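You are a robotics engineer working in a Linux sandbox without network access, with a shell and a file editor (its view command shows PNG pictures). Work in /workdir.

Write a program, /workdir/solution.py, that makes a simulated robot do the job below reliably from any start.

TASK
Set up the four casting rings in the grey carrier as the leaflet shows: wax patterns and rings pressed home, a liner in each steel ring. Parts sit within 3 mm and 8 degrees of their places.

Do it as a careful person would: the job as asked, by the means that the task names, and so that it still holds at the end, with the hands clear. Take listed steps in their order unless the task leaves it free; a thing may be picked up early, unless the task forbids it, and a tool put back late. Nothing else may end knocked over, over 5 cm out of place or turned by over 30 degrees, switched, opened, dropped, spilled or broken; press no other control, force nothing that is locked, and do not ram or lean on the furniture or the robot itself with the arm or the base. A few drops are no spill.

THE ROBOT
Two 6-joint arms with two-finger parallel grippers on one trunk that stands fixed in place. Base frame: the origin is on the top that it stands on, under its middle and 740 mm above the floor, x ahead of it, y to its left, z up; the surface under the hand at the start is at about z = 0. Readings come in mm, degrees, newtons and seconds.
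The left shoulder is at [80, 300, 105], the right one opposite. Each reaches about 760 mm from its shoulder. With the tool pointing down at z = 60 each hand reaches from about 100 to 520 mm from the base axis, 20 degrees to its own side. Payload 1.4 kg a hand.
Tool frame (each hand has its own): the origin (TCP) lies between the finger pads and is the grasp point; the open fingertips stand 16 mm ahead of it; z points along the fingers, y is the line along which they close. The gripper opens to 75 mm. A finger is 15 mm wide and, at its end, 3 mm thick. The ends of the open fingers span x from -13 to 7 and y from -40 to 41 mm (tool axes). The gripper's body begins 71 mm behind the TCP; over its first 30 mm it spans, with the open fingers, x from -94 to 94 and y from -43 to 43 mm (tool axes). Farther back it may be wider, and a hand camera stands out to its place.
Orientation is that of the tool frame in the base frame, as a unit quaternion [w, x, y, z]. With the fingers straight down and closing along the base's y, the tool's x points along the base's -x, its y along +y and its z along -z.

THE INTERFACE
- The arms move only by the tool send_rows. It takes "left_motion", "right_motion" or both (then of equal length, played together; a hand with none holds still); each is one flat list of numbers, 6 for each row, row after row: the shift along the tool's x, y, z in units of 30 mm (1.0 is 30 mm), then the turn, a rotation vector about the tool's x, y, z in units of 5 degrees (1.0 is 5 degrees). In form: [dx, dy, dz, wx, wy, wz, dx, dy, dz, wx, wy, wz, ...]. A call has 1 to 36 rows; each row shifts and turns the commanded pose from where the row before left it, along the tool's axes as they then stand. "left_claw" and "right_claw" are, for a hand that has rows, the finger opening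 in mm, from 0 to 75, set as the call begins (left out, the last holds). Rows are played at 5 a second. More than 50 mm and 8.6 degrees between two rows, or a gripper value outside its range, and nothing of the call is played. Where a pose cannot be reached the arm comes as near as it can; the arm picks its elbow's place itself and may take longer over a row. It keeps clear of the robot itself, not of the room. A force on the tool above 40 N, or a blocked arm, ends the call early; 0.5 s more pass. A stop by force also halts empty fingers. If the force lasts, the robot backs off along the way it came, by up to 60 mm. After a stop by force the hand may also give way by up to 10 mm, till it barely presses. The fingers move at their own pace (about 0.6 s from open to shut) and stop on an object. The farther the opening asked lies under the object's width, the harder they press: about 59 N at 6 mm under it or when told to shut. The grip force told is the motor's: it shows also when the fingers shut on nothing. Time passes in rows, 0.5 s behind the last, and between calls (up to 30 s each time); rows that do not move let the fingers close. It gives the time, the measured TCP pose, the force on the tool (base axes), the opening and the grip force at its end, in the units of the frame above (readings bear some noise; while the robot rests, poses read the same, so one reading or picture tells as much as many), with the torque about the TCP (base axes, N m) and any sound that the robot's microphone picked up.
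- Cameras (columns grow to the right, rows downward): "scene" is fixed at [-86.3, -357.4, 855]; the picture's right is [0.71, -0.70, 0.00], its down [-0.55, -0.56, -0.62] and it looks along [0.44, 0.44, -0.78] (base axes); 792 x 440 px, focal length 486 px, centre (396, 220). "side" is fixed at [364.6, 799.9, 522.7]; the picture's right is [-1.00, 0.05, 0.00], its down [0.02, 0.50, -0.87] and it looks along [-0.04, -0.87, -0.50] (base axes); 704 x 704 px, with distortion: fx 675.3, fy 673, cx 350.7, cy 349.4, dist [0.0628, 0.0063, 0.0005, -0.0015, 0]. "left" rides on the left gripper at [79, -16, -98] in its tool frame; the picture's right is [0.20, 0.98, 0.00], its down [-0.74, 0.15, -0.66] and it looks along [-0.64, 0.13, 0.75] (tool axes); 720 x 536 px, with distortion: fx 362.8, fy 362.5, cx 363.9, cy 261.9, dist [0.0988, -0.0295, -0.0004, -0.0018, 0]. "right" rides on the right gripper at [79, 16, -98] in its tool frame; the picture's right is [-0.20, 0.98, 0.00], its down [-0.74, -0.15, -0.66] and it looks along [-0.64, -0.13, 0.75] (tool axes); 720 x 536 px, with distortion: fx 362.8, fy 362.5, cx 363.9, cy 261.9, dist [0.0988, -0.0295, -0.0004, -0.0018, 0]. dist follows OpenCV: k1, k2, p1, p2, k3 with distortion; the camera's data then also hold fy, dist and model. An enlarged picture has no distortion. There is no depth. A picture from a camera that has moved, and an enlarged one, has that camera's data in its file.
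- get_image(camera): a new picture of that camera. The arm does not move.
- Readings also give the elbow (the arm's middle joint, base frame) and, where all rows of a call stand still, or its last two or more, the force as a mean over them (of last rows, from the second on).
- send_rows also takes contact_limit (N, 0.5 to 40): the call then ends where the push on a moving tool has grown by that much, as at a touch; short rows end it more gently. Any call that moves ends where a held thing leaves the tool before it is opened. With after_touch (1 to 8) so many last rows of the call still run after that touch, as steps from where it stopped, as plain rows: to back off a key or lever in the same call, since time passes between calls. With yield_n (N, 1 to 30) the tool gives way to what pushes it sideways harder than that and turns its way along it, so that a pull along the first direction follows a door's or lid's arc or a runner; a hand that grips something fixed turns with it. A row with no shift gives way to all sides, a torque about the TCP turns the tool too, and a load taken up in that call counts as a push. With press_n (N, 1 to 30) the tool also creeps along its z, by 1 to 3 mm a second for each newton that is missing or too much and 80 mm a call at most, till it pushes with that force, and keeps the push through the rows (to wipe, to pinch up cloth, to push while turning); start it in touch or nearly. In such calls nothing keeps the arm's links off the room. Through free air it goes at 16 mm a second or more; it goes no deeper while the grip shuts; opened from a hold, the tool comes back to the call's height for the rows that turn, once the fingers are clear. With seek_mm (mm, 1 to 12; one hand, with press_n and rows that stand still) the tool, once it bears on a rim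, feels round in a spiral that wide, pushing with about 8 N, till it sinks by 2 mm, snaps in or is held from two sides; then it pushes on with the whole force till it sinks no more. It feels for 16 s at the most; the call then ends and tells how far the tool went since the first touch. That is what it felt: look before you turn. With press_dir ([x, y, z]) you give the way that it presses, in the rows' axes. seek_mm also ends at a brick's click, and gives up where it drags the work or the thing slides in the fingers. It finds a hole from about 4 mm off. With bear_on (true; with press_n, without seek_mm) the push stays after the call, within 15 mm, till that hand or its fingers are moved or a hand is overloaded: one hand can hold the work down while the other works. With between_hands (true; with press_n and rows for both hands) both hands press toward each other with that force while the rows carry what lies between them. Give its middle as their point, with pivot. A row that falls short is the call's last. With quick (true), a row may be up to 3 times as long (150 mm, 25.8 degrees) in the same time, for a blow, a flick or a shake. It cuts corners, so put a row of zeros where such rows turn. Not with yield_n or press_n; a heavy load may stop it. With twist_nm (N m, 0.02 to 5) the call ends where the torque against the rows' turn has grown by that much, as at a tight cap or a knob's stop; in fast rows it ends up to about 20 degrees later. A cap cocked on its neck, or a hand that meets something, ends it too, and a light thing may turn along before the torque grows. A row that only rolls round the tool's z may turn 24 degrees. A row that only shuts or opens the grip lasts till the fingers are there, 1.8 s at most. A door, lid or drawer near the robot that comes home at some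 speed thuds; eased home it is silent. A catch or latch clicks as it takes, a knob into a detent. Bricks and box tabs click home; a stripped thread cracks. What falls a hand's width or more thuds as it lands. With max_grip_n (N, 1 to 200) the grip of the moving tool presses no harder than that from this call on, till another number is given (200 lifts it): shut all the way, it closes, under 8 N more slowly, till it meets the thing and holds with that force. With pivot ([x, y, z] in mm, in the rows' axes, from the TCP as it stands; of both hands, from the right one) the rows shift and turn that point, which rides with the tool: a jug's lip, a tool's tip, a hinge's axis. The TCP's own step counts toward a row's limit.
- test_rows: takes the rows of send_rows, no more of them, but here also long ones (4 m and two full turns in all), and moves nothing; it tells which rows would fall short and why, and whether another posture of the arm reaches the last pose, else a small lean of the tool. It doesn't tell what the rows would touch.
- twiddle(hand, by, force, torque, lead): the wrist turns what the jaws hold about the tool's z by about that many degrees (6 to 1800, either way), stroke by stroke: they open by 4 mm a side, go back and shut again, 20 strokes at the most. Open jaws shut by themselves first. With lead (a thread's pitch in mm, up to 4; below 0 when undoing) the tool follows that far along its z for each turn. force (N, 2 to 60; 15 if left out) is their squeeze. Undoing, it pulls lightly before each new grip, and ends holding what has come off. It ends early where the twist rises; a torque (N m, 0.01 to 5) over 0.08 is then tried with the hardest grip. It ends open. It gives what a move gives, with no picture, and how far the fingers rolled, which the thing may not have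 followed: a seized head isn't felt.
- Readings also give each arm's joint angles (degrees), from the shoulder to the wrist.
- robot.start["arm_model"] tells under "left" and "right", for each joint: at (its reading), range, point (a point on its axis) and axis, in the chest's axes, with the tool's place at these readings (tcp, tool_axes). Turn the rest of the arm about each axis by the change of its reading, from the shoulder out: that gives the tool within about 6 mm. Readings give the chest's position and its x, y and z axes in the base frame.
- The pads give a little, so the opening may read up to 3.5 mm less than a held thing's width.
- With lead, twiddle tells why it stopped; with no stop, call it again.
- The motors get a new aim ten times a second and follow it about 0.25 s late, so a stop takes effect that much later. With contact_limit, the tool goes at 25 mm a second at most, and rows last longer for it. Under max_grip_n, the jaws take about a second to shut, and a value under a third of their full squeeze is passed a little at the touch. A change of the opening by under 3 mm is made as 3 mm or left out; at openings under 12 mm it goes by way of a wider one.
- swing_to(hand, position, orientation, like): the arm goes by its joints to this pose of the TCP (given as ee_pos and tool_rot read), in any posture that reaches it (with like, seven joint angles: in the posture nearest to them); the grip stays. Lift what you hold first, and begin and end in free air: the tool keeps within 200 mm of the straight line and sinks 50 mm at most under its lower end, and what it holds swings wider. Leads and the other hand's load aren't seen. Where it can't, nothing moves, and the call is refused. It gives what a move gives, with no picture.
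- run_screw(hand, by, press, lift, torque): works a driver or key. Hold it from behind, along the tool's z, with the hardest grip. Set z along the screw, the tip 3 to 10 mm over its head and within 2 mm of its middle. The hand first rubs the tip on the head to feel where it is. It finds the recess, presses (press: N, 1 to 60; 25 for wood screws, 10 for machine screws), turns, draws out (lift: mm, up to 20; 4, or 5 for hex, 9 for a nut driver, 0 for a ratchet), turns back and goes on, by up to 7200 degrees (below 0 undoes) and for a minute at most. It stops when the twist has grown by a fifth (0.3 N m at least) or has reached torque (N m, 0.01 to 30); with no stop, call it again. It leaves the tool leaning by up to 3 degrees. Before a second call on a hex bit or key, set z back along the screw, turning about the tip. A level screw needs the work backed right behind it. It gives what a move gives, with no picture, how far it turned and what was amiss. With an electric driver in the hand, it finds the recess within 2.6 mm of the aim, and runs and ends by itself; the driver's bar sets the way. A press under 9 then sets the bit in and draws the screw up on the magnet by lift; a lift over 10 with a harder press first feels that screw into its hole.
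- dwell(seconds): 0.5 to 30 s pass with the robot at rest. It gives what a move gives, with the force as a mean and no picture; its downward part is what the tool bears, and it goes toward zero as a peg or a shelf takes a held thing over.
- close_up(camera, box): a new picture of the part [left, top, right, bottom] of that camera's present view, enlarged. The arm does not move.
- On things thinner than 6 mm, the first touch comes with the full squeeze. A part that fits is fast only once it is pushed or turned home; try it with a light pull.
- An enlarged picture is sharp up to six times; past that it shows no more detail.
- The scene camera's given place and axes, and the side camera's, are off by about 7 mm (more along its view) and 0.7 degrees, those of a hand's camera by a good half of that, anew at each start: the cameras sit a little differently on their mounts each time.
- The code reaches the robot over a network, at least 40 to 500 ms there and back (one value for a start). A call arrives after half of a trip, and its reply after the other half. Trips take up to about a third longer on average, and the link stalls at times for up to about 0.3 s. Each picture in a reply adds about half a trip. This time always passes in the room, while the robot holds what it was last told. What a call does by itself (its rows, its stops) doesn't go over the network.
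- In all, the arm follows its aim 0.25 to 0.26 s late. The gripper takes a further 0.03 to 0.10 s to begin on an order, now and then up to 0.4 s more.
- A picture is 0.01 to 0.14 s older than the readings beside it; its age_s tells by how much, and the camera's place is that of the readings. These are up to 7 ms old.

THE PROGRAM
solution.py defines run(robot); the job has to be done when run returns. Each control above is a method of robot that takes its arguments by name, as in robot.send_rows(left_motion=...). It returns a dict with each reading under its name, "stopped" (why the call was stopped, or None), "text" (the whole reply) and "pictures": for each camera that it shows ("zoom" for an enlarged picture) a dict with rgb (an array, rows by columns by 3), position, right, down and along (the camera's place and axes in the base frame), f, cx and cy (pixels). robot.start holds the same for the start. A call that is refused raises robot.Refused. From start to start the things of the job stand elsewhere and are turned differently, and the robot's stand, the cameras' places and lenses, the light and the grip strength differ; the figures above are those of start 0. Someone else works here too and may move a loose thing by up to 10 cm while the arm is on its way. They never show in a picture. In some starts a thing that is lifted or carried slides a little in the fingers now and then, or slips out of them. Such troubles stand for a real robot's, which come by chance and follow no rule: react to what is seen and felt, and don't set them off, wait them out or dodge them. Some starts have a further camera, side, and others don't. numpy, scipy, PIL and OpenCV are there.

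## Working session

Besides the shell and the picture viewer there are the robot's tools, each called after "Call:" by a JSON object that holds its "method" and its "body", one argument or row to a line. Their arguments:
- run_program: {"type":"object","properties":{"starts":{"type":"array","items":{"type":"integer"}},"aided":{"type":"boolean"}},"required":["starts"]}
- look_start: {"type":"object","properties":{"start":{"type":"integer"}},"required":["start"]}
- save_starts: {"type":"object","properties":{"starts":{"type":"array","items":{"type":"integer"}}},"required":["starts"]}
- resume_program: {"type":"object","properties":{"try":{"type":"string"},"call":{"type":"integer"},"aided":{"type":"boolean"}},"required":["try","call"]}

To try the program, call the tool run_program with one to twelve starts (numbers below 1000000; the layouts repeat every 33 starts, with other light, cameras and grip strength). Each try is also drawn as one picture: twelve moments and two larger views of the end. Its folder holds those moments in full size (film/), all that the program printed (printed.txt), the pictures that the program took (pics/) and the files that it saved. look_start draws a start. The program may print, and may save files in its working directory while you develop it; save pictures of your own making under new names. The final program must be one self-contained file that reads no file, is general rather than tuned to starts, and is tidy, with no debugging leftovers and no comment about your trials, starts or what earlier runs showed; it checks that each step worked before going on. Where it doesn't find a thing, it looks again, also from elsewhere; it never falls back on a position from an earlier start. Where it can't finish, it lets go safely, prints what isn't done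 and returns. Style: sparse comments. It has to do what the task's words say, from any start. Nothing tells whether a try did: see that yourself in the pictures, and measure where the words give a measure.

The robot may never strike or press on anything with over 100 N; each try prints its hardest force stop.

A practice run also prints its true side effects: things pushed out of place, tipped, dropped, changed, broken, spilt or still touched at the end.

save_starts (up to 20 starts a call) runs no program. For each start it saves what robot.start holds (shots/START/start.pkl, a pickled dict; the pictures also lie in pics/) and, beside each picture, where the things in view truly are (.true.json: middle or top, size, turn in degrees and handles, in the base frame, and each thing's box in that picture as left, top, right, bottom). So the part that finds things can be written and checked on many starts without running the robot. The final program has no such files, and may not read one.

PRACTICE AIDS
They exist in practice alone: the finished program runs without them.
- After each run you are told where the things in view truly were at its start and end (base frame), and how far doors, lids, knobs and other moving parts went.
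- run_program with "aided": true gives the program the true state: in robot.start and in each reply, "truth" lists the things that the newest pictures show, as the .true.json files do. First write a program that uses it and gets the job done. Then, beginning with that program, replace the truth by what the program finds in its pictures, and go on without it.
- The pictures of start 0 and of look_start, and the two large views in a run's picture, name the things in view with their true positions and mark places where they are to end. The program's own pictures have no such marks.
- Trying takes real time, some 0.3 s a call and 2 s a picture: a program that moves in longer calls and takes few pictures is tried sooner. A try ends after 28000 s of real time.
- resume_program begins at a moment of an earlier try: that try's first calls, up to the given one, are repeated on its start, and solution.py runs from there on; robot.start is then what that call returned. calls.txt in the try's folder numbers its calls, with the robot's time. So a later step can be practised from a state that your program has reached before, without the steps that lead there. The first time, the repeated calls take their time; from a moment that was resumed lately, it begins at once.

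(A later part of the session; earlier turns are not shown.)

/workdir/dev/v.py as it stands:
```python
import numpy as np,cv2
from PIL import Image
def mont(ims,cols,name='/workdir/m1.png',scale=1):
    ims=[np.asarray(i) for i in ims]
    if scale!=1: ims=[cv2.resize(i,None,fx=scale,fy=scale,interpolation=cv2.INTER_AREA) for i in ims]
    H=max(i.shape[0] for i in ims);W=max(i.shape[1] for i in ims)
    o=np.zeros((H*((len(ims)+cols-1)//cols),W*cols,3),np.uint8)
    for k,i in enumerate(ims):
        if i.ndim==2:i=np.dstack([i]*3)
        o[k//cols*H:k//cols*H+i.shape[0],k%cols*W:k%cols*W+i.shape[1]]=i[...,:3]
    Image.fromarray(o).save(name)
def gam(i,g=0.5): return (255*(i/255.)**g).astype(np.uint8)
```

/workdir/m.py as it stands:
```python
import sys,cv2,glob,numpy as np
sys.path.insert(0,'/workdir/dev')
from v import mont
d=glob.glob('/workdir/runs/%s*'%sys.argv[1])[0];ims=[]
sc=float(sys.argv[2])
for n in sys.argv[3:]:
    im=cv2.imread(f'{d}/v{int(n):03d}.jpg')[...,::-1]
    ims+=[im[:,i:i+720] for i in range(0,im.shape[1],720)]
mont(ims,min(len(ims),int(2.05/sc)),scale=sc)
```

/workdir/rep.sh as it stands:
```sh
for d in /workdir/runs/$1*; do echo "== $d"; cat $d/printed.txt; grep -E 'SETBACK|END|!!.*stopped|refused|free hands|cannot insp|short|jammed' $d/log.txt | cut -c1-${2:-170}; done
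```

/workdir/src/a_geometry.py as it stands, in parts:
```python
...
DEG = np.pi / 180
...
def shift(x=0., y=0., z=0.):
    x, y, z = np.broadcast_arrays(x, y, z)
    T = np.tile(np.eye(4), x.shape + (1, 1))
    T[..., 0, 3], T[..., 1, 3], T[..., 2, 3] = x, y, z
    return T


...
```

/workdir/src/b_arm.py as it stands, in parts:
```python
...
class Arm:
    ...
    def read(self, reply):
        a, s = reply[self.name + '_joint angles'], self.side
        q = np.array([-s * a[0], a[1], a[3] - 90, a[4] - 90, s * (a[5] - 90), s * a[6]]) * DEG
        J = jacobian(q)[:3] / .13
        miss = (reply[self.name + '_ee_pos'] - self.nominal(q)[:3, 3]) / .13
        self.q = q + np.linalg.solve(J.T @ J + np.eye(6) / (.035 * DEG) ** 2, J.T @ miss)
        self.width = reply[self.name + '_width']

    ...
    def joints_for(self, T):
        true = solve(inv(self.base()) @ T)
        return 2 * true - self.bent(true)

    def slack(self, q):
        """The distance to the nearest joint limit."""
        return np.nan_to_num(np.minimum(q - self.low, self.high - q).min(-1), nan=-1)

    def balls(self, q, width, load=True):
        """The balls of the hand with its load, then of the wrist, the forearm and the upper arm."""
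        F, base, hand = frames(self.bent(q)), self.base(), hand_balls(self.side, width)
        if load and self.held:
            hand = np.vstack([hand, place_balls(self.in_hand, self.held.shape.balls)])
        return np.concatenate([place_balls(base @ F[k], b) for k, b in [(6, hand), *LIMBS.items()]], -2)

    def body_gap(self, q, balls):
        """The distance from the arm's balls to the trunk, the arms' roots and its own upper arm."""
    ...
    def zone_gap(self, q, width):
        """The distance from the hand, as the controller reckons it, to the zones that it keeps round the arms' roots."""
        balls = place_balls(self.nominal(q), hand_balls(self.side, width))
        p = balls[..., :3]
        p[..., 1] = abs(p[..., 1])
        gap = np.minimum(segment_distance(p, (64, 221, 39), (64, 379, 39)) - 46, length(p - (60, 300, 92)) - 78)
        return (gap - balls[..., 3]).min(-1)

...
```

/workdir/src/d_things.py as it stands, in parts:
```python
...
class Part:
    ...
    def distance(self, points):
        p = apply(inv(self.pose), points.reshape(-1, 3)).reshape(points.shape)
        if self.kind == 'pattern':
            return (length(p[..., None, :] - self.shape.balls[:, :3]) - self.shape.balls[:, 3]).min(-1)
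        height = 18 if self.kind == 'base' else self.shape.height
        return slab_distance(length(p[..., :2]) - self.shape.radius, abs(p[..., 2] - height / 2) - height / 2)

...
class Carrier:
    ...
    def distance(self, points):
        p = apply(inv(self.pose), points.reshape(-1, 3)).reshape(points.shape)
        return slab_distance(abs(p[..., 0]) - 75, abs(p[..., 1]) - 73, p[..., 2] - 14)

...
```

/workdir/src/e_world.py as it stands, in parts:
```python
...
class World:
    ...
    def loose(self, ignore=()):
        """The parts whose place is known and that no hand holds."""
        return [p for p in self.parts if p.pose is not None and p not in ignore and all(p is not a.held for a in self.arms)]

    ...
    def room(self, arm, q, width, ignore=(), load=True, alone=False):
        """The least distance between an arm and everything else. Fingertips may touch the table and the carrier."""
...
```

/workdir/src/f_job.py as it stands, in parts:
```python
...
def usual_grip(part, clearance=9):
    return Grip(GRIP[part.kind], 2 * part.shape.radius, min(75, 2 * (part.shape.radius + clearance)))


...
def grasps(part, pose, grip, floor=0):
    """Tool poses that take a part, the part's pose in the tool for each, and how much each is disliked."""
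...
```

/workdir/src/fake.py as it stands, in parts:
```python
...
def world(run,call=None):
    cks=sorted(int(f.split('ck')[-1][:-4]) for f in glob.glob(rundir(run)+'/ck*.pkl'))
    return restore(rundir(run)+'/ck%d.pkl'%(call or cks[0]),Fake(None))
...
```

Call:
{"method": "run_program", "body": {
  "starts": [61,62,63,64,65,66]
}}

```text
start 61: the program ran to its end; ended at 2412 s after 1369 calls; force stops 0; side effects: none; picture: runs/041_start61/film.png
truly, at the start (base frame, mm): ring carrier middle [299.0, 210.0, 7.0], turned -90.0 degrees; red sprue base middle [242.0, 364.0, 11.0], turned 73.0 degrees; small ring liner middle [457.0, -23.0, 25.0], turned -14.0 degrees; green sprue base middle [434.0, 525.0, 11.0], turned -6.0 degrees; yellow sprue base middle [103.0, 436.0, 11.0], turned -118.0 degrees; blue sprue base middle [260.0, 474.0, 11.0], turned -19.0 degrees; large ring liner middle [113.0, 93.0, 25.0], turned -120.0 degrees; red wax pattern middle [177.0, 198.0, 4.0], turned -163.0 degrees; small steel ring middle [299.0, -30.0, 17.0], turned 67.0 degrees; green wax pattern middle [381.0, 100.0, 4.0], turned -35.0 degrees; green silicone ring middle [431.0, 255.0, 20.0], turned 149.0 degrees; yellow wax pattern middle [531.0, 418.0, 6.0], turned -101.0 degrees; yellow silicone ring middle [277.0, 69.0, 27.0], turned -144.0 degrees; blue wax pattern middle [473.0, 300.0, 7.0], turned -169.0 degrees; large steel ring middle [356.0, 368.0, 27.0], turned -82.0 degrees; incisal pin middle [439.0, -237.0, 49.0], turned -90.0 degrees
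truly, at the end (base frame, mm): ring carrier middle [299.0, 210.0, 7.0], turned -90.0 degrees; red sprue base middle [263.0, 247.0, 19.0], turned -2.0 degrees; small ring liner middle [263.0, 247.0, 39.0], turned 16.0 degrees; green sprue base middle [263.0, 174.0, 19.0], turned 85.0 degrees; yellow sprue base middle [332.0, 247.0, 19.0], turned 156.0 degrees; blue sprue base middle [332.0, 173.0, 19.0], turned -135.0 degrees; large ring liner middle [332.0, 173.0, 39.0], turned -76.0 degrees; red wax pattern middle [263.0, 247.0, 38.0], turned -125.0 degrees; small steel ring middle [263.0, 247.0, 41.0], turned -111.0 degrees; green wax pattern middle [262.0, 174.0, 38.0], turned 152.0 degrees; green silicone ring middle [263.0, 174.0, 41.0], turned -152.0 degrees; yellow wax pattern middle [331.0, 247.0, 38.0], turned -137.0 degrees; yellow silicone ring middle [332.0, 247.0, 41.0], turned -124.0 degrees; blue wax pattern middle [332.0, 173.0, 38.0], turned 168.0 degrees; large steel ring middle [332.0, 173.0, 41.0], turned 172.0 degrees; purple bite record middle [250.0, -610.0, 4.0], turned -90.0 degrees

start 62: the program ran to its end; ended at 2007 s after 1236 calls; force stops 0; side effects: none; picture: runs/041_start62/film.png
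truly, at the start (base frame, mm): ring carrier middle [249.0, 10.0, 7.0], turned -90.0 degrees; red sprue base middle [271.0, 196.0, 11.0], turned -27.0 degrees; small ring liner middle [100.0, 61.0, 25.0], turned -46.0 degrees; green sprue base middle [423.0, 312.0, 11.0], turned -175.0 degrees; yellow sprue base middle [261.0, 286.0, 11.0], turned -135.0 degrees; blue sprue base middle [111.0, 163.0, 11.0], turned -135.0 degrees; large ring liner middle [470.0, -288.0, 25.0], turned -142.0 degrees; red wax pattern middle [420.0, -47.0, 4.0], turned 109.0 degrees; small steel ring middle [155.0, -273.0, 17.0], turned -84.0 degrees; green wax pattern middle [411.0, 40.0, 4.0], turned 129.0 degrees; green silicone ring middle [160.0, -133.0, 20.0], turned -53.0 degrees; yellow wax pattern middle [343.0, 30.0, 6.0], turned 164.0 degrees; yellow silicone ring middle [263.0, -230.0, 27.0], turned -159.0 degrees; blue wax pattern middle [269.0, -145.0, 7.0], turned 154.0 degrees; large steel ring middle [389.0, -117.0, 27.0], turned 17.0 degrees; green post middle [392.0, -338.0, 53.0], turned -90.0 degrees
truly, at the end (base frame, mm): ring carrier middle [249.0, 10.0, 7.0], turned -90.0 degrees; red sprue base middle [213.0, 47.0, 19.0], turned -31.0 degrees; small ring liner middle [100.0, 61.0, 25.0], turned -46.0 degrees; green sprue base middle [214.0, -26.0, 19.0], turned 3.0 degrees; yellow sprue base middle [283.0, 48.0, 19.0], turned 126.0 degrees; blue sprue base middle [284.0, -26.0, 19.0], turned -56.0 degrees; large ring liner middle [284.0, -26.0, 39.0], turned -179.0 degrees; red wax pattern middle [213.0, 47.0, 38.0], turned 88.0 degrees; small steel ring middle [155.0, -273.0, 17.0], turned -84.0 degrees; green silicone ring middle [214.0, -26.0, 41.0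], turned -137.0 degrees; yellow wax pattern middle [343.0, 30.0, 6.0], turned 164.0 degrees; yellow silicone ring middle [263.0, -230.0, 27.0], turned -159.0 degrees; blue wax pattern middle [284.0, -26.0, 38.0], turned 98.0 degrees; large steel ring middle [284.0, -26.0, 41.0], turned -134.0 degrees; black mounting plate middle [199.0, -450.0, 6.0], turned -90.0 degrees; green upper model middle [293.0, -445.0, 14.0], turned -90.0 degrees
Not done: the yellow wax pattern (the fingers met something).
Not done: the small steel ring (no way to take it).
Not done: the yellow silicone ring (an earlier step is not done).
Not done: the small ring liner (an earlier step is not done).

start 63: the program ran to its end; ended at 2918 s after 1673 calls; force stops 0; side effects: none; picture: runs/041_start63/film.png
truly, at the start (base frame, mm): ring carrier middle [249.0, 260.0, 7.0], turned -90.0 degrees; red sprue base middle [274.0, 478.0, 11.0], turned 179.0 degrees; small ring liner middle [297.0, 122.0, 25.0], turned -114.0 degrees; green sprue base middle [301.0, 387.0, 11.0], turned 139.0 degrees; yellow sprue base middle [-1.0, 484.0, 11.0], turned -2.0 degrees; blue sprue base middle [193.0, 424.0, 11.0], turned -134.0 degrees; large ring liner middle [383.0, -2.0, 25.0], turned 19.0 degrees; red wax pattern middle [378.0, 314.0, 4.0], turned 68.0 degrees; small steel ring middle [379.0, 216.0, 17.0], turned 43.0 degrees; green wax pattern middle [512.0, 463.0, 4.0], turned 179.0 degrees; green silicone ring middle [302.0, 34.0, 20.0], turned 20.0 degrees; yellow wax pattern middle [412.0, 450.0, 6.0], turned -44.0 degrees; yellow silicone ring middle [228.0, 108.0, 27.0], turned -78.0 degrees; blue wax pattern middle [260.0, 580.0, 7.0], turned 79.0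 degrees; large steel ring middle [161.0, -12.0, 27.0], turned 140.0 degrees; incisal pin middle [389.0, -187.0, 49.0], turned -90.0 degrees
truly, at the end (base frame, mm): ring carrier middle [249.0, 260.0, 7.0], turned -90.0 degrees; red sprue base middle [213.0, 296.0, 19.0], turned -164.0 degrees; small ring liner middle [214.0, 296.0, 39.0], turned -74.0 degrees; green sprue base middle [212.0, 222.0, 19.0], turned 32.0 degrees; yellow sprue base middle [283.0, 296.0, 19.0], turned -178.0 degrees; blue sprue base middle [283.0, 223.0, 19.0], turned 12.0 degrees; large ring liner middle [282.0, 224.0, 39.0], turned 46.0 degrees; red wax pattern middle [213.0, 296.0, 38.0], turned -92.0 degrees; small steel ring middle [213.0, 296.0, 41.0], turned -111.0 degrees; green wax pattern middle [213.0, 222.0, 38.0], turned 10.0 degrees; green silicone ring middle [212.0, 222.0, 41.0], turned 129.0 degrees; yellow wax pattern middle [284.0, 297.0, 38.0], turned 51.0 degrees; yellow silicone ring middle [283.0, 296.0, 41.0], turned -50.0 degrees; blue wax pattern middle [283.0, 223.0, 38.0], turned 63.0 degrees; large steel ring middle [283.0, 223.0, 41.0], turned 137.0 degrees; purple bite record middle [200.0, -560.0, 4.0], turned -90.0 degrees

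start 64: the program ran to its end; ended at 1866 s after 1174 calls; force stops 0; side effects: none; picture: runs/041_start64/film.png
truly, at the start (base frame, mm): ring carrier middle [248.0, 28.0, 7.0], turned -91.0 degrees; red sprue base middle [252.0, 227.0, 11.0], turned 16.0 degrees; small ring liner middle [241.0, -217.0, 25.0], turned 171.0 degrees; green sprue base middle [94.0, 125.0, 11.0], turned 135.0 degrees; yellow sprue base middle [437.0, 25.0, 11.0], turned 154.0 degrees; blue sprue base middle [336.0, 253.0, 11.0], turned -9.0 degrees; large ring liner middle [492.0, -230.0, 25.0], turned 139.0 degrees; red wax pattern middle [389.0, 248.0, 4.0], turned 51.0 degrees; small steel ring middle [150.0, -222.0, 17.0], turned 171.0 degrees; green wax pattern middle [489.0, 290.0, 4.0], turned -126.0 degrees; green silicone ring middle [341.0, 166.0, 20.0], turned 151.0 degrees; yellow wax pattern middle [161.0, 225.0, 6.0], turned 96.0 degrees; yellow silicone ring middle [305.0, -142.0, 27.0], turned -10.0 degrees; blue wax pattern middle [460.0, 256.0, 7.0], turned 78.0 degrees; large steel ring middle [435.0, -64.0, 27.0], turned -25.0 degrees; green post middle [442.0, -338.0, 53.0], turned -90.0 degrees
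truly, at the end (base frame, mm): ring carrier middle [248.0, 28.0, 7.0], turned -91.0 degrees; red sprue base middle [214.0, 66.0, 19.0], turned -48.0 degrees; small ring liner middle [213.0, 67.0, 39.0], turned 178.0 degrees; green sprue base middle [212.0, -7.0, 19.0], turned 101.0 degrees; blue sprue base middle [280.0, -10.0, 19.0], turned 180.0 degrees; large ring liner middle [281.0, -11.0, 39.0], turned 133.0 degrees; red wax pattern middle [214.0, 66.0, 38.0], turned 77.0 degrees; small steel ring middle [214.0, 66.0, 41.0], turned 61.0 degrees; green wax pattern middle [212.0, -7.0, 38.0], turned -31.0 degrees; green silicone ring middle [212.0, -7.0, 41.0], turned 107.0 degrees; yellow silicone ring middle [283.0, 64.0, 41.0], turned -23.0 degrees; blue wax pattern middle [280.0, -10.0, 38.0], turned -34.0 degrees; large steel ring middle [280.0, -10.0, 41.0], turned 41.0 degrees; black mounting plate middle [249.0, -450.0, 6.0], turned -90.0 degrees; yellow lower model middle [253.0, -350.0, 12.0], turned -90.0 degrees; green upper model middle [343.0, -445.0, 14.0], turned -90.0 degrees

start 65: the program ran to its end; ended at 2021 s after 1313 calls; force stops 0; side effects: none; picture: runs/041_start65/film.png
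truly, at the start (base frame, mm): ring carrier middle [274.0, 50.0, 7.0], turned -91.0 degrees; red sprue base middle [352.0, 313.0, 11.0], turned -28.0 degrees; small ring liner middle [385.0, -209.0, 25.0], turned 109.0 degrees; green sprue base middle [334.0, 182.0, 11.0], turned -78.0 degrees; yellow sprue base middle [248.0, 226.0, 11.0], turned -59.0 degrees; blue sprue base middle [138.0, 192.0, 11.0], turned 70.0 degrees; large ring liner middle [250.0, -98.0, 25.0], turned 74.0 degrees; red wax pattern middle [439.0, -22.0, 4.0], turned 27.0 degrees; small steel ring middle [158.0, -166.0, 17.0], turned -36.0 degrees; green wax pattern middle [451.0, 122.0, 4.0], turned 166.0 degrees; green silicone ring middle [448.0, 74.0, 20.0], turned -32.0 degrees; yellow wax pattern middle [380.0, 366.0, 6.0], turned -29.0 degrees; yellow silicone ring middle [477.0, -118.0, 27.0], turned -21.0 degrees; blue wax pattern middle [259.0, 336.0, 7.0], turned 0.0 degrees; large steel ring middle [371.0, -128.0, 27.0], turned -62.0 degrees; green post middle [442.0, -288.0, 53.0], turned -90.0 degrees
truly, at the end (base frame, mm): ring carrier middle [274.0, 50.0, 7.0], turned -91.0 degrees; red sprue base middle [238.0, 88.0, 19.0], turned 161.0 degrees; small ring liner middle [237.0, 88.0, 39.0], turned -127.0 degrees; green sprue base middle [236.0, 13.0, 19.0], turned 142.0 degrees; yellow sprue base middle [308.0, 86.0, 19.0], turned -125.0 degrees; blue sprue base middle [307.0, 13.0, 19.0], turned -57.0 degrees; large ring liner middle [306.0, 13.0, 39.0], turned 19.0 degrees; red wax pattern middle [238.0, 88.0, 38.0], turned 173.0 degrees; small steel ring middle [238.0, 88.0, 41.0], turned 63.0 degrees; green wax pattern middle [237.0, 13.0, 38.0], turned 35.0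 degrees; green silicone ring middle [236.0, 13.0, 41.0], turned 149.0 degrees; yellow wax pattern middle [307.0, 85.0, 38.0], turned -107.0 degrees; yellow silicone ring middle [308.0, 86.0, 41.0], turned 36.0 degrees; blue wax pattern middle [307.0, 13.0, 38.0], turned 7.0 degrees; large steel ring middle [307.0, 13.0, 41.0], turned -20.0 degrees; black mounting plate middle [249.0, -400.0, 6.0], turned -90.0 degrees

start 66: the program ran to its end; ended at 1853 s after 1188 calls; force stops 0; side effects: none; picture: runs/041_start66/film.png
truly, at the start (base frame, mm): ring carrier middle [255.0, 19.0, 7.0], turned -95.0 degrees; red sprue base middle [139.0, 183.0, 11.0], turned 15.0 degrees; small ring liner middle [411.0, -13.0, 25.0], turned -34.0 degrees; green sprue base middle [348.0, 161.0, 11.0], turned -32.0 degrees; yellow sprue base middle [270.0, 302.0, 11.0], turned 79.0 degrees; blue sprue base middle [249.0, 145.0, 11.0], turned -90.0 degrees; large ring liner middle [410.0, -181.0, 25.0], turned -113.0 degrees; red wax pattern middle [361.0, 310.0, 4.0], turned -158.0 degrees; small steel ring middle [183.0, -115.0, 17.0], turned -75.0 degrees; green wax pattern middle [554.0, 286.0, 4.0], turned 41.0 degrees; green silicone ring middle [385.0, -84.0, 20.0], turned 52.0 degrees; yellow wax pattern middle [409.0, 51.0, 6.0], turned -55.0 degrees; yellow silicone ring middle [207.0, -226.0, 27.0], turned -127.0 degrees; blue wax pattern middle [440.0, 285.0, 7.0], turned 82.0 degrees; large steel ring middle [403.0, -268.0, 27.0], turned -160.0 degrees; green post middle [442.0, -338.0, 53.0], turned -90.0 degrees
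truly, at the end (base frame, mm): ring carrier middle [255.0, 19.0, 7.0], turned -95.0 degrees; red sprue base middle [223.0, 60.0, 19.0], turned -45.0 degrees; small ring liner middle [223.0, 60.0, 39.0], turned -37.0 degrees; green sprue base middle [216.0, -15.0, 19.0], turned -117.0 degrees; yellow sprue base middle [292.0, 52.0, 19.0], turned -2.0 degrees; blue sprue base middle [286.0, -21.0, 19.0], turned 100.0 degrees; large ring liner middle [287.0, -21.0, 39.0], turned -131.0 degrees; red wax pattern middle [223.0, 60.0, 38.0], turned 109.0 degrees; small steel ring middle [223.0, 60.0, 41.0], turned 146.0 degrees; green wax pattern middle [216.0, -15.0, 38.0], turned -136.0 degrees; green silicone ring middle [216.0, -15.0, 41.0], turned -101.0 degrees; yellow wax pattern middle [291.0, 51.0, 38.0], turned -104.0 degrees; yellow silicone ring middle [292.0, 52.0, 41.0], turned -28.0 degrees; blue wax pattern middle [286.0, -21.0, 38.0], turned -6.0 degrees; large steel ring middle [286.0, -21.0, 41.0], turned 157.0 degrees; black mounting plate middle [249.0, -450.0, 6.0], turned -90.0 degrees
```

```bash
cd /workdir; sh rep.sh 041 | cut -c1-200; awk '/===== yellow wax/{f=1} f' runs/041_start62/log.txt | head -60 | cut -c1-200
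```

```text
== /workdir/runs/041_start61
[213] SETBACK red sprue base it does not stand in its place
[343] SETBACK blue sprue base the fingers met something
[711] SETBACK blue wax pattern it has turned in the fingers
[911] short ["right hand out of reach, approached as far as the arm can: row 1 (row 1: the arm can't take that pose from this posture; short by 0.0 mm and 4.0 degrees)", 
[914] SETBACK blue wax pattern the arm fell short
[1369] END t=2717
== /workdir/runs/041_start62
Not done: the yellow wax pattern (the fingers met something).
Not done: the small steel ring (no way to take it).
Not done: the yellow silicone ring (an earlier step is not done).
Not done: the small ring liner (an earlier step is not done).
[183] SETBACK red sprue base it does not stand in its place
[584] SETBACK yellow wax pattern the fingers met something
[609] SETBACK yellow wax pattern the fingers met something
[693] SETBACK yellow wax pattern the fingers met something
[718] SETBACK yellow wax pattern the fingers met something
[747] SETBACK yellow wax pattern the fingers met something
[772] SETBACK yellow wax pattern the fingers met something
[801] SETBACK yellow wax pattern the fingers met something
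[802] short ["right hand out of reach, approached as far as the arm can: row 1 (row 1: the arm can't take that pose from this posture; short by 0.0 mm and 3.0 degrees)", 
[805] free hands right the arm fell short
[832] SETBACK yellow wax pattern the fingers met something
[857] SETBACK yellow wax pattern the fingers met something
[870] SETBACK small steel ring no way to take it
[878] SETBACK small steel ring no way to take it
[1065] SETBACK small steel ring no way to take it
[1076] SETBACK small steel ring no way to take it
[1087] SETBACK small steel ring no way to take it
[1098] SETBACK small steel ring no way to take it
[1111] SETBACK small steel ring no way to take it
[1124] SETBACK small steel ring no way to take it
[1135] SETBACK small steel ring no way to take it
[1236] END t=2309
== /workdir/runs/041_start63
[217] SETBACK red sprue base it did not go home
[351] !! send_rows stopped in row 11 (left hand): the held thing left the tool; the commanded pose is now the measured one []
[351] short ["left joints allow a turn about the tool's z of: [120.0, -130.0]", 'stopped in row 11 (left hand): the held thing left the tool; the commanded pose is now th
[354] SETBACK blue sprue base stopped in row 11 (left hand): the held thing left the tool; the commanded pose is now the measured one
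[421] SETBACK blue sprue base it did not go home
[452] SETBACK blue sprue base it did not go home
[482] SETBACK blue sprue base it did not go home
[891] SETBACK yellow wax pattern it did not go home
[928] SETBACK yellow wax pattern it did not go home
[1078] SETBACK small steel ring the fingers met something
[1107] SETBACK small steel ring the fingers met something
[1673] END t=3238
== /workdir/runs/041_start64
[289] !! send_rows stopped in row 3 (right hand): the held thing left the tool; the commanded pose is now the measured one []
[289] short ["right joints allow a turn about the tool's z of: [100.0, -140.0]", 'stopped in row 3 (right hand): the held thing left the tool; the commanded pose is now t
[292] SETBACK yellow sprue base stopped in row 3 (right hand): the held thing left the tool; the commanded pose is now the measured one
[620] SETBACK blue wax pattern it has moved
[1174] END t=2341
== /workdir/runs/041_start65
[502] SETBACK green wax pattern it has moved
[1313] END t=2529
== /workdir/runs/041_start66
[959] short ["right hand out of reach, approached as far as the arm can: row 1 (row 1: the arm can't take that pose from this posture; short by 0.0 mm and 3.0 degrees)", 
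[962] SETBACK yellow silicone ring the arm fell short
[1172] SETBACK large ring liner it does not stand in its place
[1188] END t=2267
[556] ===== yellow wax pattern t=1016 cpu=158 rss=497
[566] #128 inspect share 0.67 [343.8  26.8   5.3] 76.14 -0.58
[566] plan yellow wax pattern worth 13.6 right tilt 30 roll 0 False Grip(height=32, girth=21.858, opening=39.858000000000004) 0
[573] #129 pregrasp share 0.57
[584] grasp miss [ -5.1  -0.3 -10.4  -1.8  -1.1  -1. ] 11.69
[584] SETBACK yellow wax pattern the fingers met something
[589] ===== yellow wax pattern t=1070 cpu=162 rss=497
[595] #130 inspect share 0.69 [343.3  27.2   6.2] 76.8 0.58
[595] plan yellow wax pattern worth 8.8 left tilt 15 roll 0 False Grip(height=32, girth=21.858, opening=39.858000000000004) 0
[598] #131 pregrasp share 0.65
[609] grasp miss [ -3.6   0.5 -11.2  -0.4   2.2   1.5] 11.7
[609] SETBACK yellow wax pattern the fingers met something
[614] ===== blue wax pattern t=1115 cpu=166 rss=497
[620] #132 inspect share 0.68 [ 266.6 -148.     7.3] 71.09 0.14
[620] plan blue wax pattern worth 20.0 right tilt 15 roll 0 False Grip(height=32, girth=24.322000000000003, opening=42.322) 0
[623] #133 pregrasp share 0.61
[626] grasp miss [-1.   0.8 -1.   0.4 -0.1 -0.2] 0.66
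[628] width 24.0 24.32
[630] fitting 15.0 tilt 56
[634] witness [-113.6  135.8  105.1] 0.24
[635] #134 anchor share 0.87 [-1.1 -0.1 -0.1]
[636] #135 anchor share 0.89 [-0.2 -0.3  0. ]
[636] #136 held share 0.56 [-0.8  0.2  0.5  2.   1.5  0.2]
[639] #137 anchor share 0.86 [-1.5 -0.2 -0.3]
[640] #138 anchor share 0.87 [-0.  -0.2  0.2]
[640] #139 held share 0.61 [-0.5 -0.1  0.4 -0.2 -0.2 -0. ]
[640] off hover [-0.4  0.   1.3 -0.2  0.  -0. ]
[642] lowered [ 0.4  0.2 -6.3]
[643] #140 anchor share 0.82 [-0.9 -0.3 -0. ]
[644] #141 anchor share 0.85 [-0.  -0.2 -0.1]
[644] #142 held share 0.40 [-0.4  0.   1.9 -0.2  2.3 -0.8]
[644] seen at [ 0.2  0.7 -7.3] 2.79
[652] #143 anchor share 0.82 [-1.1 -0.3 -0.3]
[652] #144 review share 0.55 [0.1 0.7 1. ] 0.95 [54.7 54.8 31.8]
[655] #145 anchor share 0.84 [-0.2  0.6 -0.4]
[661] touch [ 0.2 -0.3  0.6]
[662]    force [-0.8 -0.8  5.6] [0.  0.7 1. ]
[664]    force [-2.  -1.1 13.5] [ 0.9  0.5 -0.1]
[666] !! send_rows None ['heard: snap']
[666]    force [-2.3 -2.  20.4] [ 0.9  0.5 -2.3]
[671] ===== yellow wax pattern t=1225 cpu=179 rss=497
[679] #146 inspect share 0.71 [343.4  27.1   6.5] 75.94 0.6
[679] plan yellow wax pattern worth 8.2 left tilt 15 roll 0 True Grip(height=32, girth=21.858, opening=39.858000000000004) 0
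[682] #147 pregrasp share 0.64
[693] grasp miss [  3.    1.2 -12.2  -0.4   1.3  -1.4] 12.63
[693] SETBACK yellow wax pattern the fingers met something
[698] ===== yellow wax pattern t=1279 cpu=182 rss=497
[704] #148 inspect share 0.69 [343.8  27.5   6.4] 77.8 0.52
[704] plan yellow wax pattern worth 9.2 left tilt 30 roll 0 True Grip(height=32, girth=21.858, opening=39.858000000000004) 0
[707] #149 pregrasp share 0.67
[718] grasp miss [ -5.7   0.1 -10.4   2.9  -3.5   3. ] 12.16
[718] SETBACK yellow wax pattern the fingers met something
[723] ===== yellow wax pattern t=1328 cpu=186 rss=497
[729] #150 inspect share 0.70 [343.2  27.4   5.4] 76.4 -0.36
[729] plan yellow wax pattern worth 2.9 right tilt 30 roll 0 False Grip(height=32, girth=21.858, opening=39.858000000000004) 0
[736] #151 pregrasp share 0.56
[747] grasp miss [-5.8 -0.3 -9.7 -2.7 -1.5 -1.7] 11.41
[747] SETBACK yellow wax pattern the fingers met something
[752] ===== yellow wax pattern t=1381 cpu=190 rss=497
[758] #152 inspect share 0.73 [343.   26.7   6.9] 76.06 1.09
```

```bash
cd /workdir; python3 m.py 041_start62 .7 128 129 131; awk '/===== small steel/{f=1} f' runs/041_start62/log.txt | head -24 | cut -c1-200
```

```text
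[862] ===== small steel ring t=1594 cpu=205 rss=497
[870] #160 inspect share 0.75 [ 153.2 -275.5   17.5] 89.75 0.37
[870] SETBACK small steel ring no way to take it
[872] ===== small steel ring t=1621 cpu=212 rss=497
[878] #161 inspect share 0.76 [ 152.6 -275.2   17.9] 89.95 0.83
[878] SETBACK small steel ring no way to take it
[883] ===== green silicone ring t=1643 cpu=218 rss=497
[889] #162 inspect share 0.83 [ 157.7 -135.7   21.3] 89.63 1.15
[889] plan green silicone ring worth 14.8 left tilt 15 roll 0 True Grip(height=36, girth=np.float64(40.0), opening=np.float64(58.0)) 0
[896] #163 pregrasp share 0.74
[900] grasp miss [ 0.9 -0.   0.8 -0.3  0.6  0.7] -1.08
[902] width 31.2 40.0
[905] #164 held share 0.58 [-1.3  0.6  5.9 -0.2  1.8  0.9]
[911] set down 0.25
[922] #165 inspect share 0.88 [ 241.7 -127.9   20.3] 89.77 0.16
[922] plan green silicone ring worth 20.0 right tilt 30 roll 0 False Grip(height=36, girth=np.float64(40.0), opening=np.float64(58.0)) 0
[925] #166 pregrasp share 0.72
[929] grasp miss [ 0.6 -0.9 -0.   0.2 -0.  -1. ] 0.31
[931] width 31.2 40.0
[934] #167 held share 0.60 [-0.3  0.4 -0.2  2.1 -2.3 -0.9]
[934] fitting 15.0 tilt 58
[938] witness [-26.7 179.6 114.4] 0.43
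[940] around 0.87 [-0.7 -0.1  0.1] own 0.51 [-0.2  0.6  0.2]
[940] #168 anchor share 0.51 [-0.6  0.2  0.5]
```

View /workdir/m1.png

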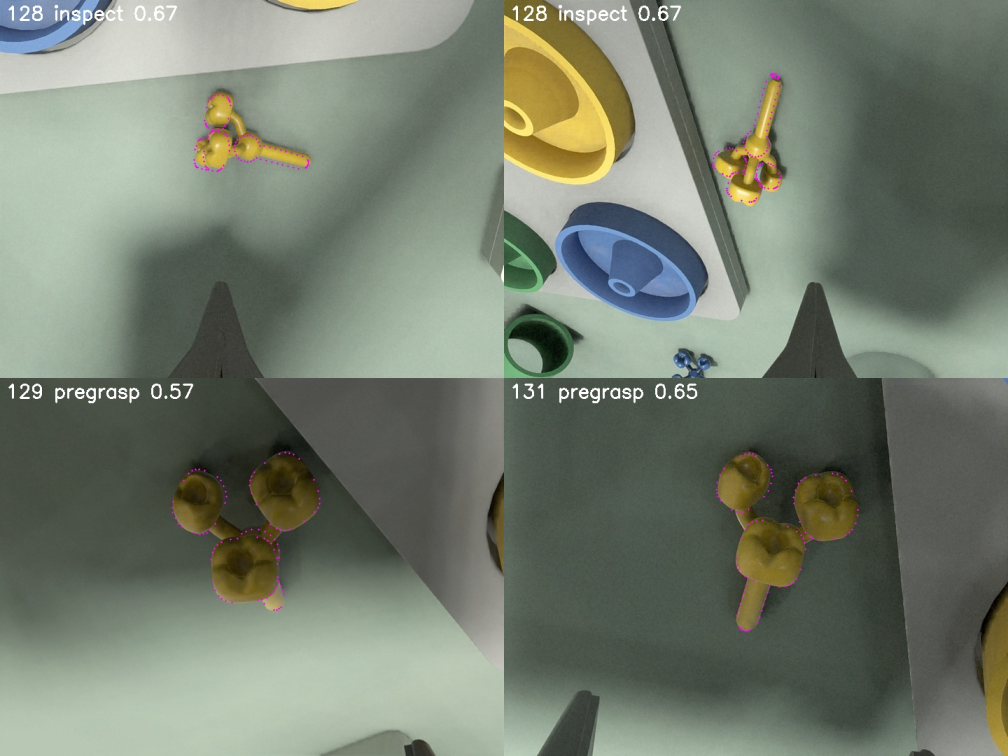

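```bash
cd /workdir; cat > t35.py <<'EOF'
exec(open('/workdir/src/fake.py').read())
w=world('041_start62',872);p=w.parts[8]
for a in w.arms:a.subject=p
print(p.pose, p.centre)
for clear in (9,4.5):
  grip=usual_grip(p,clear);tools,holds,costs=grasps(p,p.pose,grip)
  for arm in w.arms:
    q=np.array([arm.joints_for(shift(z=r)@tools) for r in (0,25,55)]);sl=arm.slack(q).min(0)/DEG
    for k in np.flatnonzero(sl>0):
        b=arm.balls(q[0,k],grip.opening,False)
        things={n:min((t.distance(bb[:,:3])-bb[:,3])[:-3].min() for bb in arm.balls(q[:,k],grip.opening,False)) for n,t in [('clutter',w.clutter)]+[(x.name,x) for x in w.loose([p])]}
        n=min(things,key=things.get)
        print(clear,arm.name,'dir',tools[k][:3,2],'slack %.0f'%sl[k],'room',w.room(arm,q[:,k],grip.opening,[p],False,True),'body',arm.body_gap(q[:,k],arm.balls(q[:,k],grip.opening,False)),'zone',arm.zone_gap(q[:,k],grip.opening),n,'%.0f'%things[n])
EOF
python3 t35.py;  python3 m.py 041_start62 .7 160
```

```text
[[  -0.      0.12   -0.99  179.97]
 [   0.     -0.99   -0.12 -272.34]
 [  -1.     -0.      0.     17.  ]
 [   0.      0.      0.      1.  ]] [ 153.16 -275.53   17.12]
9 right dir [ 0.72 -0.17 -0.67] slack 1 room [-36.4  -38.85 -39.88] body [-72.81 -72.81 -71.2 ] zone [-67.75 -77.7  -79.77] clutter -14
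9 right dir [ 0.  0. -1.] slack 13 room [-20.49 -19.14 -14.61] body [-40.98 -38.29 -29.21] zone [-40.86 -19.63   4.43] yellow silicone ring 25
9 right dir [-0.03  0.26 -0.97] slack 12 room [-34.04 -32.63 -24.67] body [-68.08 -65.25 -49.35] zone [-51.91 -26.85   3.18] clutter 18
9 right dir [ 0.03 -0.26 -0.97] slack 11 room [-11.53  -6.17  -2.79] body [-15.69 -12.34  -5.58] zone [-23.06  -8.48   3.63] yellow silicone ring 19
9 right dir [ 0.26  0.03 -0.97] slack 15 room [-25.15 -18.15 -16.66] body [-39.5  -36.3  -33.31] zone [-50.3  -36.1  -12.16] clutter 35
9 right dir [ 0.22  0.29 -0.93] slack 13 room [-32.56 -30.38 -31.55] body [-61.72 -60.76 -63.09] zone [-65.12 -46.05 -18.63] clutter 26
9 right dir [ 0.28 -0.23 -0.93] slack 12 room [-13.57  -9.93  -2.23] body [-18.04 -13.    -3.31] zone [-27.14 -19.86  -4.46] clutter 40
9 right dir [ 0.5   0.06 -0.87] slack 14 room [-26.27 -19.22 -13.38] body [-43.05 -36.82 -26.76] zone [-52.55 -38.44 -26.55] clutter 37
9 right dir [ 0.45  0.31 -0.84] slack 10 room [-33.98 -25.26 -24.46] body [-59.18 -50.53 -48.92] zone [-67.95 -49.29 -34.88] clutter 32
9 right dir [ 0.51 -0.2  -0.84] slack 7 room [-21.34 -16.94  -9.07] body [-33.96 -31.29 -14.65] zone [-42.68 -33.88 -18.15] clutter 40
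9 right dir [ 0.56  0.07 -0.83] slack 9 room [-26.86 -21.04 -14.36] body [-44.38 -42.08 -22.83] zone [-53.71 -39.88 -28.72] clutter 37
9 right dir [ 0.51  0.32 -0.8 ] slack 7 room [-34.16 -25.38 -19.63] body [-57.09 -49.21 -39.26] zone [-68.32 -50.77 -37.47] clutter 33
9 right dir [ 0.57 -0.19 -0.8 ] slack 4 room [-24.28 -19.92 -11.53] body [-38.36 -35.01 -20.03] zone [-48.56 -39.84 -23.05] clutter 38
9 right dir [ 0.61  0.07 -0.79] slack 5 room [-27.77 -22.95 -15.  ] body [-46.53 -45.41 -26.86] zone [-55.53 -45.9  -30.  ] clutter 37
9 right dir [ 0.56  0.33 -0.76] slack 1 room [-34.67 -26.47 -19.54] body [-59.48 -48.38 -34.92] zone [-69.34 -52.95 -39.09] clutter 33
9 right dir [ 0.66  0.08 -0.74] slack 0 room [-28.57 -25.89 -15.65] body [-52.05 -41.83 -27.48] zone [-57.15 -51.79 -31.3 ] clutter 32
9 right dir [ 0.  0. -1.] slack 16 room [-20.06 -17.05 -11.83] body [-40.12 -34.1  -23.66] zone [-37.24 -17.1    9.85] yellow silicone ring 20
9 right dir [-0.03  0.26 -0.97] slack 15 room [-31.7  -26.62 -19.68] body [-63.4  -53.24 -39.37] zone [-47.44 -24.06   5.04] clutter 12
9 right dir [ 0.03 -0.26 -0.97] slack 13 room [-10.16  -6.06  -2.24] body [-16.72 -12.11  -4.49] zone [-20.33  -6.29  15.76] yellow silicone ring 12
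9 right dir [-0.26 -0.03 -0.97] slack 11 room [-12.76 -10.37  -6.76] body [-25.51 -20.75 -13.52] zone [-7.61 11.18 23.19] yellow silicone ring -2
9 right dir [-0.28  0.23 -0.93] slack 10 room [-18.97 -16.3  -12.29] body [-37.95 -32.61 -24.57] zone [-13.69   6.44  22.9 ] yellow silicone ring 4
9 right dir [-0.22 -0.29 -0.93] slack 9 room [-11.06  -2.84  -0.28] body [-8.64 -5.68 -0.56] zone [ 1.7  17.09 23.72] yellow silicone ring -11
9 right dir [-0.5  -0.06 -0.87] slack 5 room [-25.64  -4.42  -2.87] body [-9.   -8.35 -5.74] zone [23.68 32.19 22.07] yellow silicone ring -26
9 right dir [-0.51  0.2  -0.84] slack 5 room [-17.93  -8.27  -6.86] body [-17.15 -16.55 -13.73] zone [19.53 31.85 19.91] yellow silicone ring -18
9 right dir [-0.45 -0.31 -0.84] slack 4 room [-23.33 -11.68   1.17] body [1.34 0.95 2.34] zone [28.37 32.79 24.59] yellow silicone ring -23
9 right dir [-0.56 -0.07 -0.83] slack 4 room [-25.39 -12.07  -2.09] body [-5.23 -5.64 -4.19] zone [31.95 31.85 21.87] yellow silicone ring -25
9 right dir [-0.57  0.19 -0.8 ] slack 4 room [-18.73  -6.65  -5.74] body [-12.61 -13.09 -11.48] zone [28.15 31.01 19.22] yellow silicone ring -19
9 right dir [-0.51 -0.32 -0.8 ] slack 3 room [-24.72 -11.95   1.4 ] body [3.69 2.39 2.8 ] zone [35.75 33.   24.89] yellow silicone ring -25
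9 right dir [-0.61 -0.07 -0.79] slack 2 room [-24.27 -19.78  -1.43] body [-1.82 -3.22 -2.87] zone [40.15 31.56 21.72] yellow silicone ring -24
9 right dir [-0.62  0.19 -0.76] slack 2 room [-19.21 -14.38  -4.74] body [-8.49 -9.97 -9.49] zone [36.64 30.22 18.59] yellow silicone ring -19
9 right dir [-0.56 -0.33 -0.76] slack 1 room [-23.85 -18.87   1.24] body [5.79 3.64 3.1 ] zone [41.46 33.23 25.23] yellow silicone ring -24
9 right dir [-0.66 -0.08 -0.74] slack 1 room [-28.41 -24.33  -0.89] body [ 1.21 -1.11 -1.77] zone [43.95 31.31 21.62] yellow silicone ring -28
9 right dir [-0.67  0.18 -0.72] slack 1 room [-19.47 -14.89  -3.87] body [-4.81 -7.2  -7.74] zone [43.93 29.47 18.03] yellow silicone ring -19
4.5 right dir [ 0.72 -0.17 -0.67] slack 1 room [-36.64 -38.85 -39.23] body [-73.27 -73.28 -73.28] zone [-67.75 -77.7  -78.46] clutter -14
4.5 right dir [ 0.  0. -1.] slack 13 room [-20.49 -19.14 -14.61] body [-40.98 -38.29 -29.21] zone [-40.86 -19.63   3.83] yellow silicone ring 25
4.5 right dir [-0.03  0.26 -0.97] slack 12 room [-34.04 -32.63 -24.67] body [-68.08 -65.25 -49.35] zone [-51.91 -26.85   3.18] clutter 21
4.5 right dir [ 0.03 -0.26 -0.97] slack 11 room [-11.53  -6.17  -2.79] body [-15.69 -12.34  -5.58] zone [-23.06  -8.48   3.3 ] yellow silicone ring 18
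4.5 right dir [ 0.26  0.03 -0.97] slack 15 room [-25.15 -18.15 -16.66] body [-39.5  -36.3  -33.31] zone [-50.3  -36.1  -12.16] clutter 39
4.5 right dir [ 0.22  0.29 -0.93] slack 13 room [-32.56 -30.38 -31.55] body [-61.72 -60.76 -63.09] zone [-65.12 -46.05 -18.63] clutter 30
4.5 right dir [ 0.28 -0.23 -0.93] slack 12 room [-13.57  -9.93  -2.31] body [-18.04 -13.    -3.31] zone [-27.14 -19.86  -4.62] clutter 43
4.5 right dir [ 0.5   0.06 -0.87] slack 14 room [-26.27 -19.22 -13.38] body [-43.05 -36.82 -26.76] zone [-52.55 -38.44 -26.55] clutter 40
4.5 right dir [ 0.45  0.31 -0.84] slack 10 room [-33.98 -25.26 -24.46] body [-59.18 -50.53 -48.92] zone [-67.95 -49.29 -34.88] clutter 36
4.5 right dir [ 0.51 -0.2  -0.84] slack 7 room [-21.34 -16.73  -9.11] body [-33.96 -31.29 -14.65] zone [-42.68 -33.46 -18.22] clutter 42
4.5 right dir [ 0.56  0.07 -0.83] slack 9 room [-26.86 -21.04 -14.36] body [-44.38 -42.08 -22.83] zone [-53.71 -39.88 -28.72] clutter 41
4.5 right dir [ 0.51  0.32 -0.8 ] slack 7 room [-34.16 -25.38 -19.63] body [-57.09 -49.21 -39.26] zone [-68.32 -50.77 -37.47] clutter 37
4.5 right dir [ 0.57 -0.19 -0.8 ] slack 4 room [-24.28 -19.81 -11.53] body [-38.36 -35.01 -20.03] zone [-48.56 -39.62 -23.05] clutter 38
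4.5 right dir [ 0.61  0.07 -0.79] slack 5 room [-27.77 -22.95 -15.  ] body [-46.53 -45.41 -26.86] zone [-55.53 -45.9  -30.  ] clutter 39
4.5 right dir [ 0.56  0.33 -0.76] slack 1 room [-34.67 -26.47 -19.54] body [-59.48 -48.38 -34.92] zone [-69.34 -52.95 -39.09] clutter 37
4.5 right dir [ 0.66  0.08 -0.74] slack 0 room [-28.57 -25.89 -15.65] body [-52.05 -41.83 -27.48] zone [-57.15 -51.79 -31.3 ] clutter 32
4.5 right dir [ 0.  0. -1.] slack 16 room [-20.06 -17.05 -11.83] body [-40.12 -34.1  -23.66] zone [-37.24 -17.1    9.85] yellow silicone ring 20
4.5 right dir [-0.03  0.26 -0.97] slack 15 room [-31.7  -26.62 -19.68] body [-63.4  -53.24 -39.37] zone [-47.44 -24.06   5.04] clutter 16
4.5 right dir [ 0.03 -0.26 -0.97] slack 13 room [-10.16  -6.06  -2.24] body [-16.72 -12.11  -4.49] zone [-20.33  -6.29  15.76] yellow silicone ring 12
4.5 right dir [-0.26 -0.03 -0.97] slack 11 room [-12.76 -10.37  -6.76] body [-25.51 -20.75 -13.52] zone [-7.61 11.18 22.79] yellow silicone ring -2
4.5 right dir [-0.28  0.23 -0.93] slack 10 room [-18.97 -16.3  -12.29] body [-37.95 -32.61 -24.57] zone [-13.69   6.44  22.58] yellow silicone ring 3
4.5 right dir [-0.22 -0.29 -0.93] slack 9 room [-11.73  -2.84  -0.28] body [-8.64 -5.68 -0.56] zone [ 1.7  17.09 23.2 ] yellow silicone ring -12
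4.5 right dir [-0.5  -0.06 -0.87] slack 5 room [-27.17  -4.43  -2.87] body [-9.   -8.35 -5.74] zone [23.68 31.82 21.66] yellow silicone ring -27
4.5 right dir [-0.51  0.2  -0.84] slack 5 room [-13.78  -8.27  -6.86] body [-17.15 -16.55 -13.73] zone [19.53 31.58 19.9 ] yellow silicone ring -14
4.5 right dir [-0.45 -0.31 -0.84] slack 4 room [-23.33 -13.28   1.17] body [1.34 0.95 2.34] zone [28.37 32.3  23.76] yellow silicone ring -23
4.5 right dir [-0.56 -0.07 -0.83] slack 4 room [-26.09 -12.08  -2.09] body [-5.23 -5.64 -4.19] zone [31.95 31.49 21.46] yellow silicone ring -26
4.5 right dir [-0.57  0.19 -0.8 ] slack 4 room [-14.45  -7.63  -5.74] body [-12.61 -13.09 -11.48] zone [28.15 30.82 19.3 ] yellow silicone ring -14
4.5 right dir [-0.51 -0.32 -0.8 ] slack 3 room [-24.72 -15.94   1.4 ] body [3.69 2.39 2.8 ] zone [35.75 32.42 23.99] yellow silicone ring -25
4.5 right dir [-0.61 -0.07 -0.79] slack 2 room [-25.55 -19.79  -1.43] body [-1.82 -3.22 -2.87] zone [40.15 31.19 21.31] yellow silicone ring -26
4.5 right dir [-0.62  0.19 -0.76] slack 2 room [-14.85 -11.19  -4.74] body [-8.49 -9.97 -9.49] zone [36.64 30.11 18.75] yellow silicone ring -15
4.5 right dir [-0.56 -0.33 -0.76] slack 1 room [-23.85 -18.87   1.55] body [5.79 3.64 3.1 ] zone [42.37 32.57 24.25] yellow silicone ring -24
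4.5 right dir [-0.66 -0.08 -0.74] slack 1 room [-28.41 -25.6   -0.89] body [ 1.21 -1.11 -1.77] zone [44.2  30.94 21.21] yellow silicone ring -28
4.5 right dir [-0.67  0.18 -0.72] slack 1 room [-15.06 -15.    -3.87] body [-4.81 -7.2  -7.74] zone [43.73 29.44 18.27] yellow silicone ring -15
```

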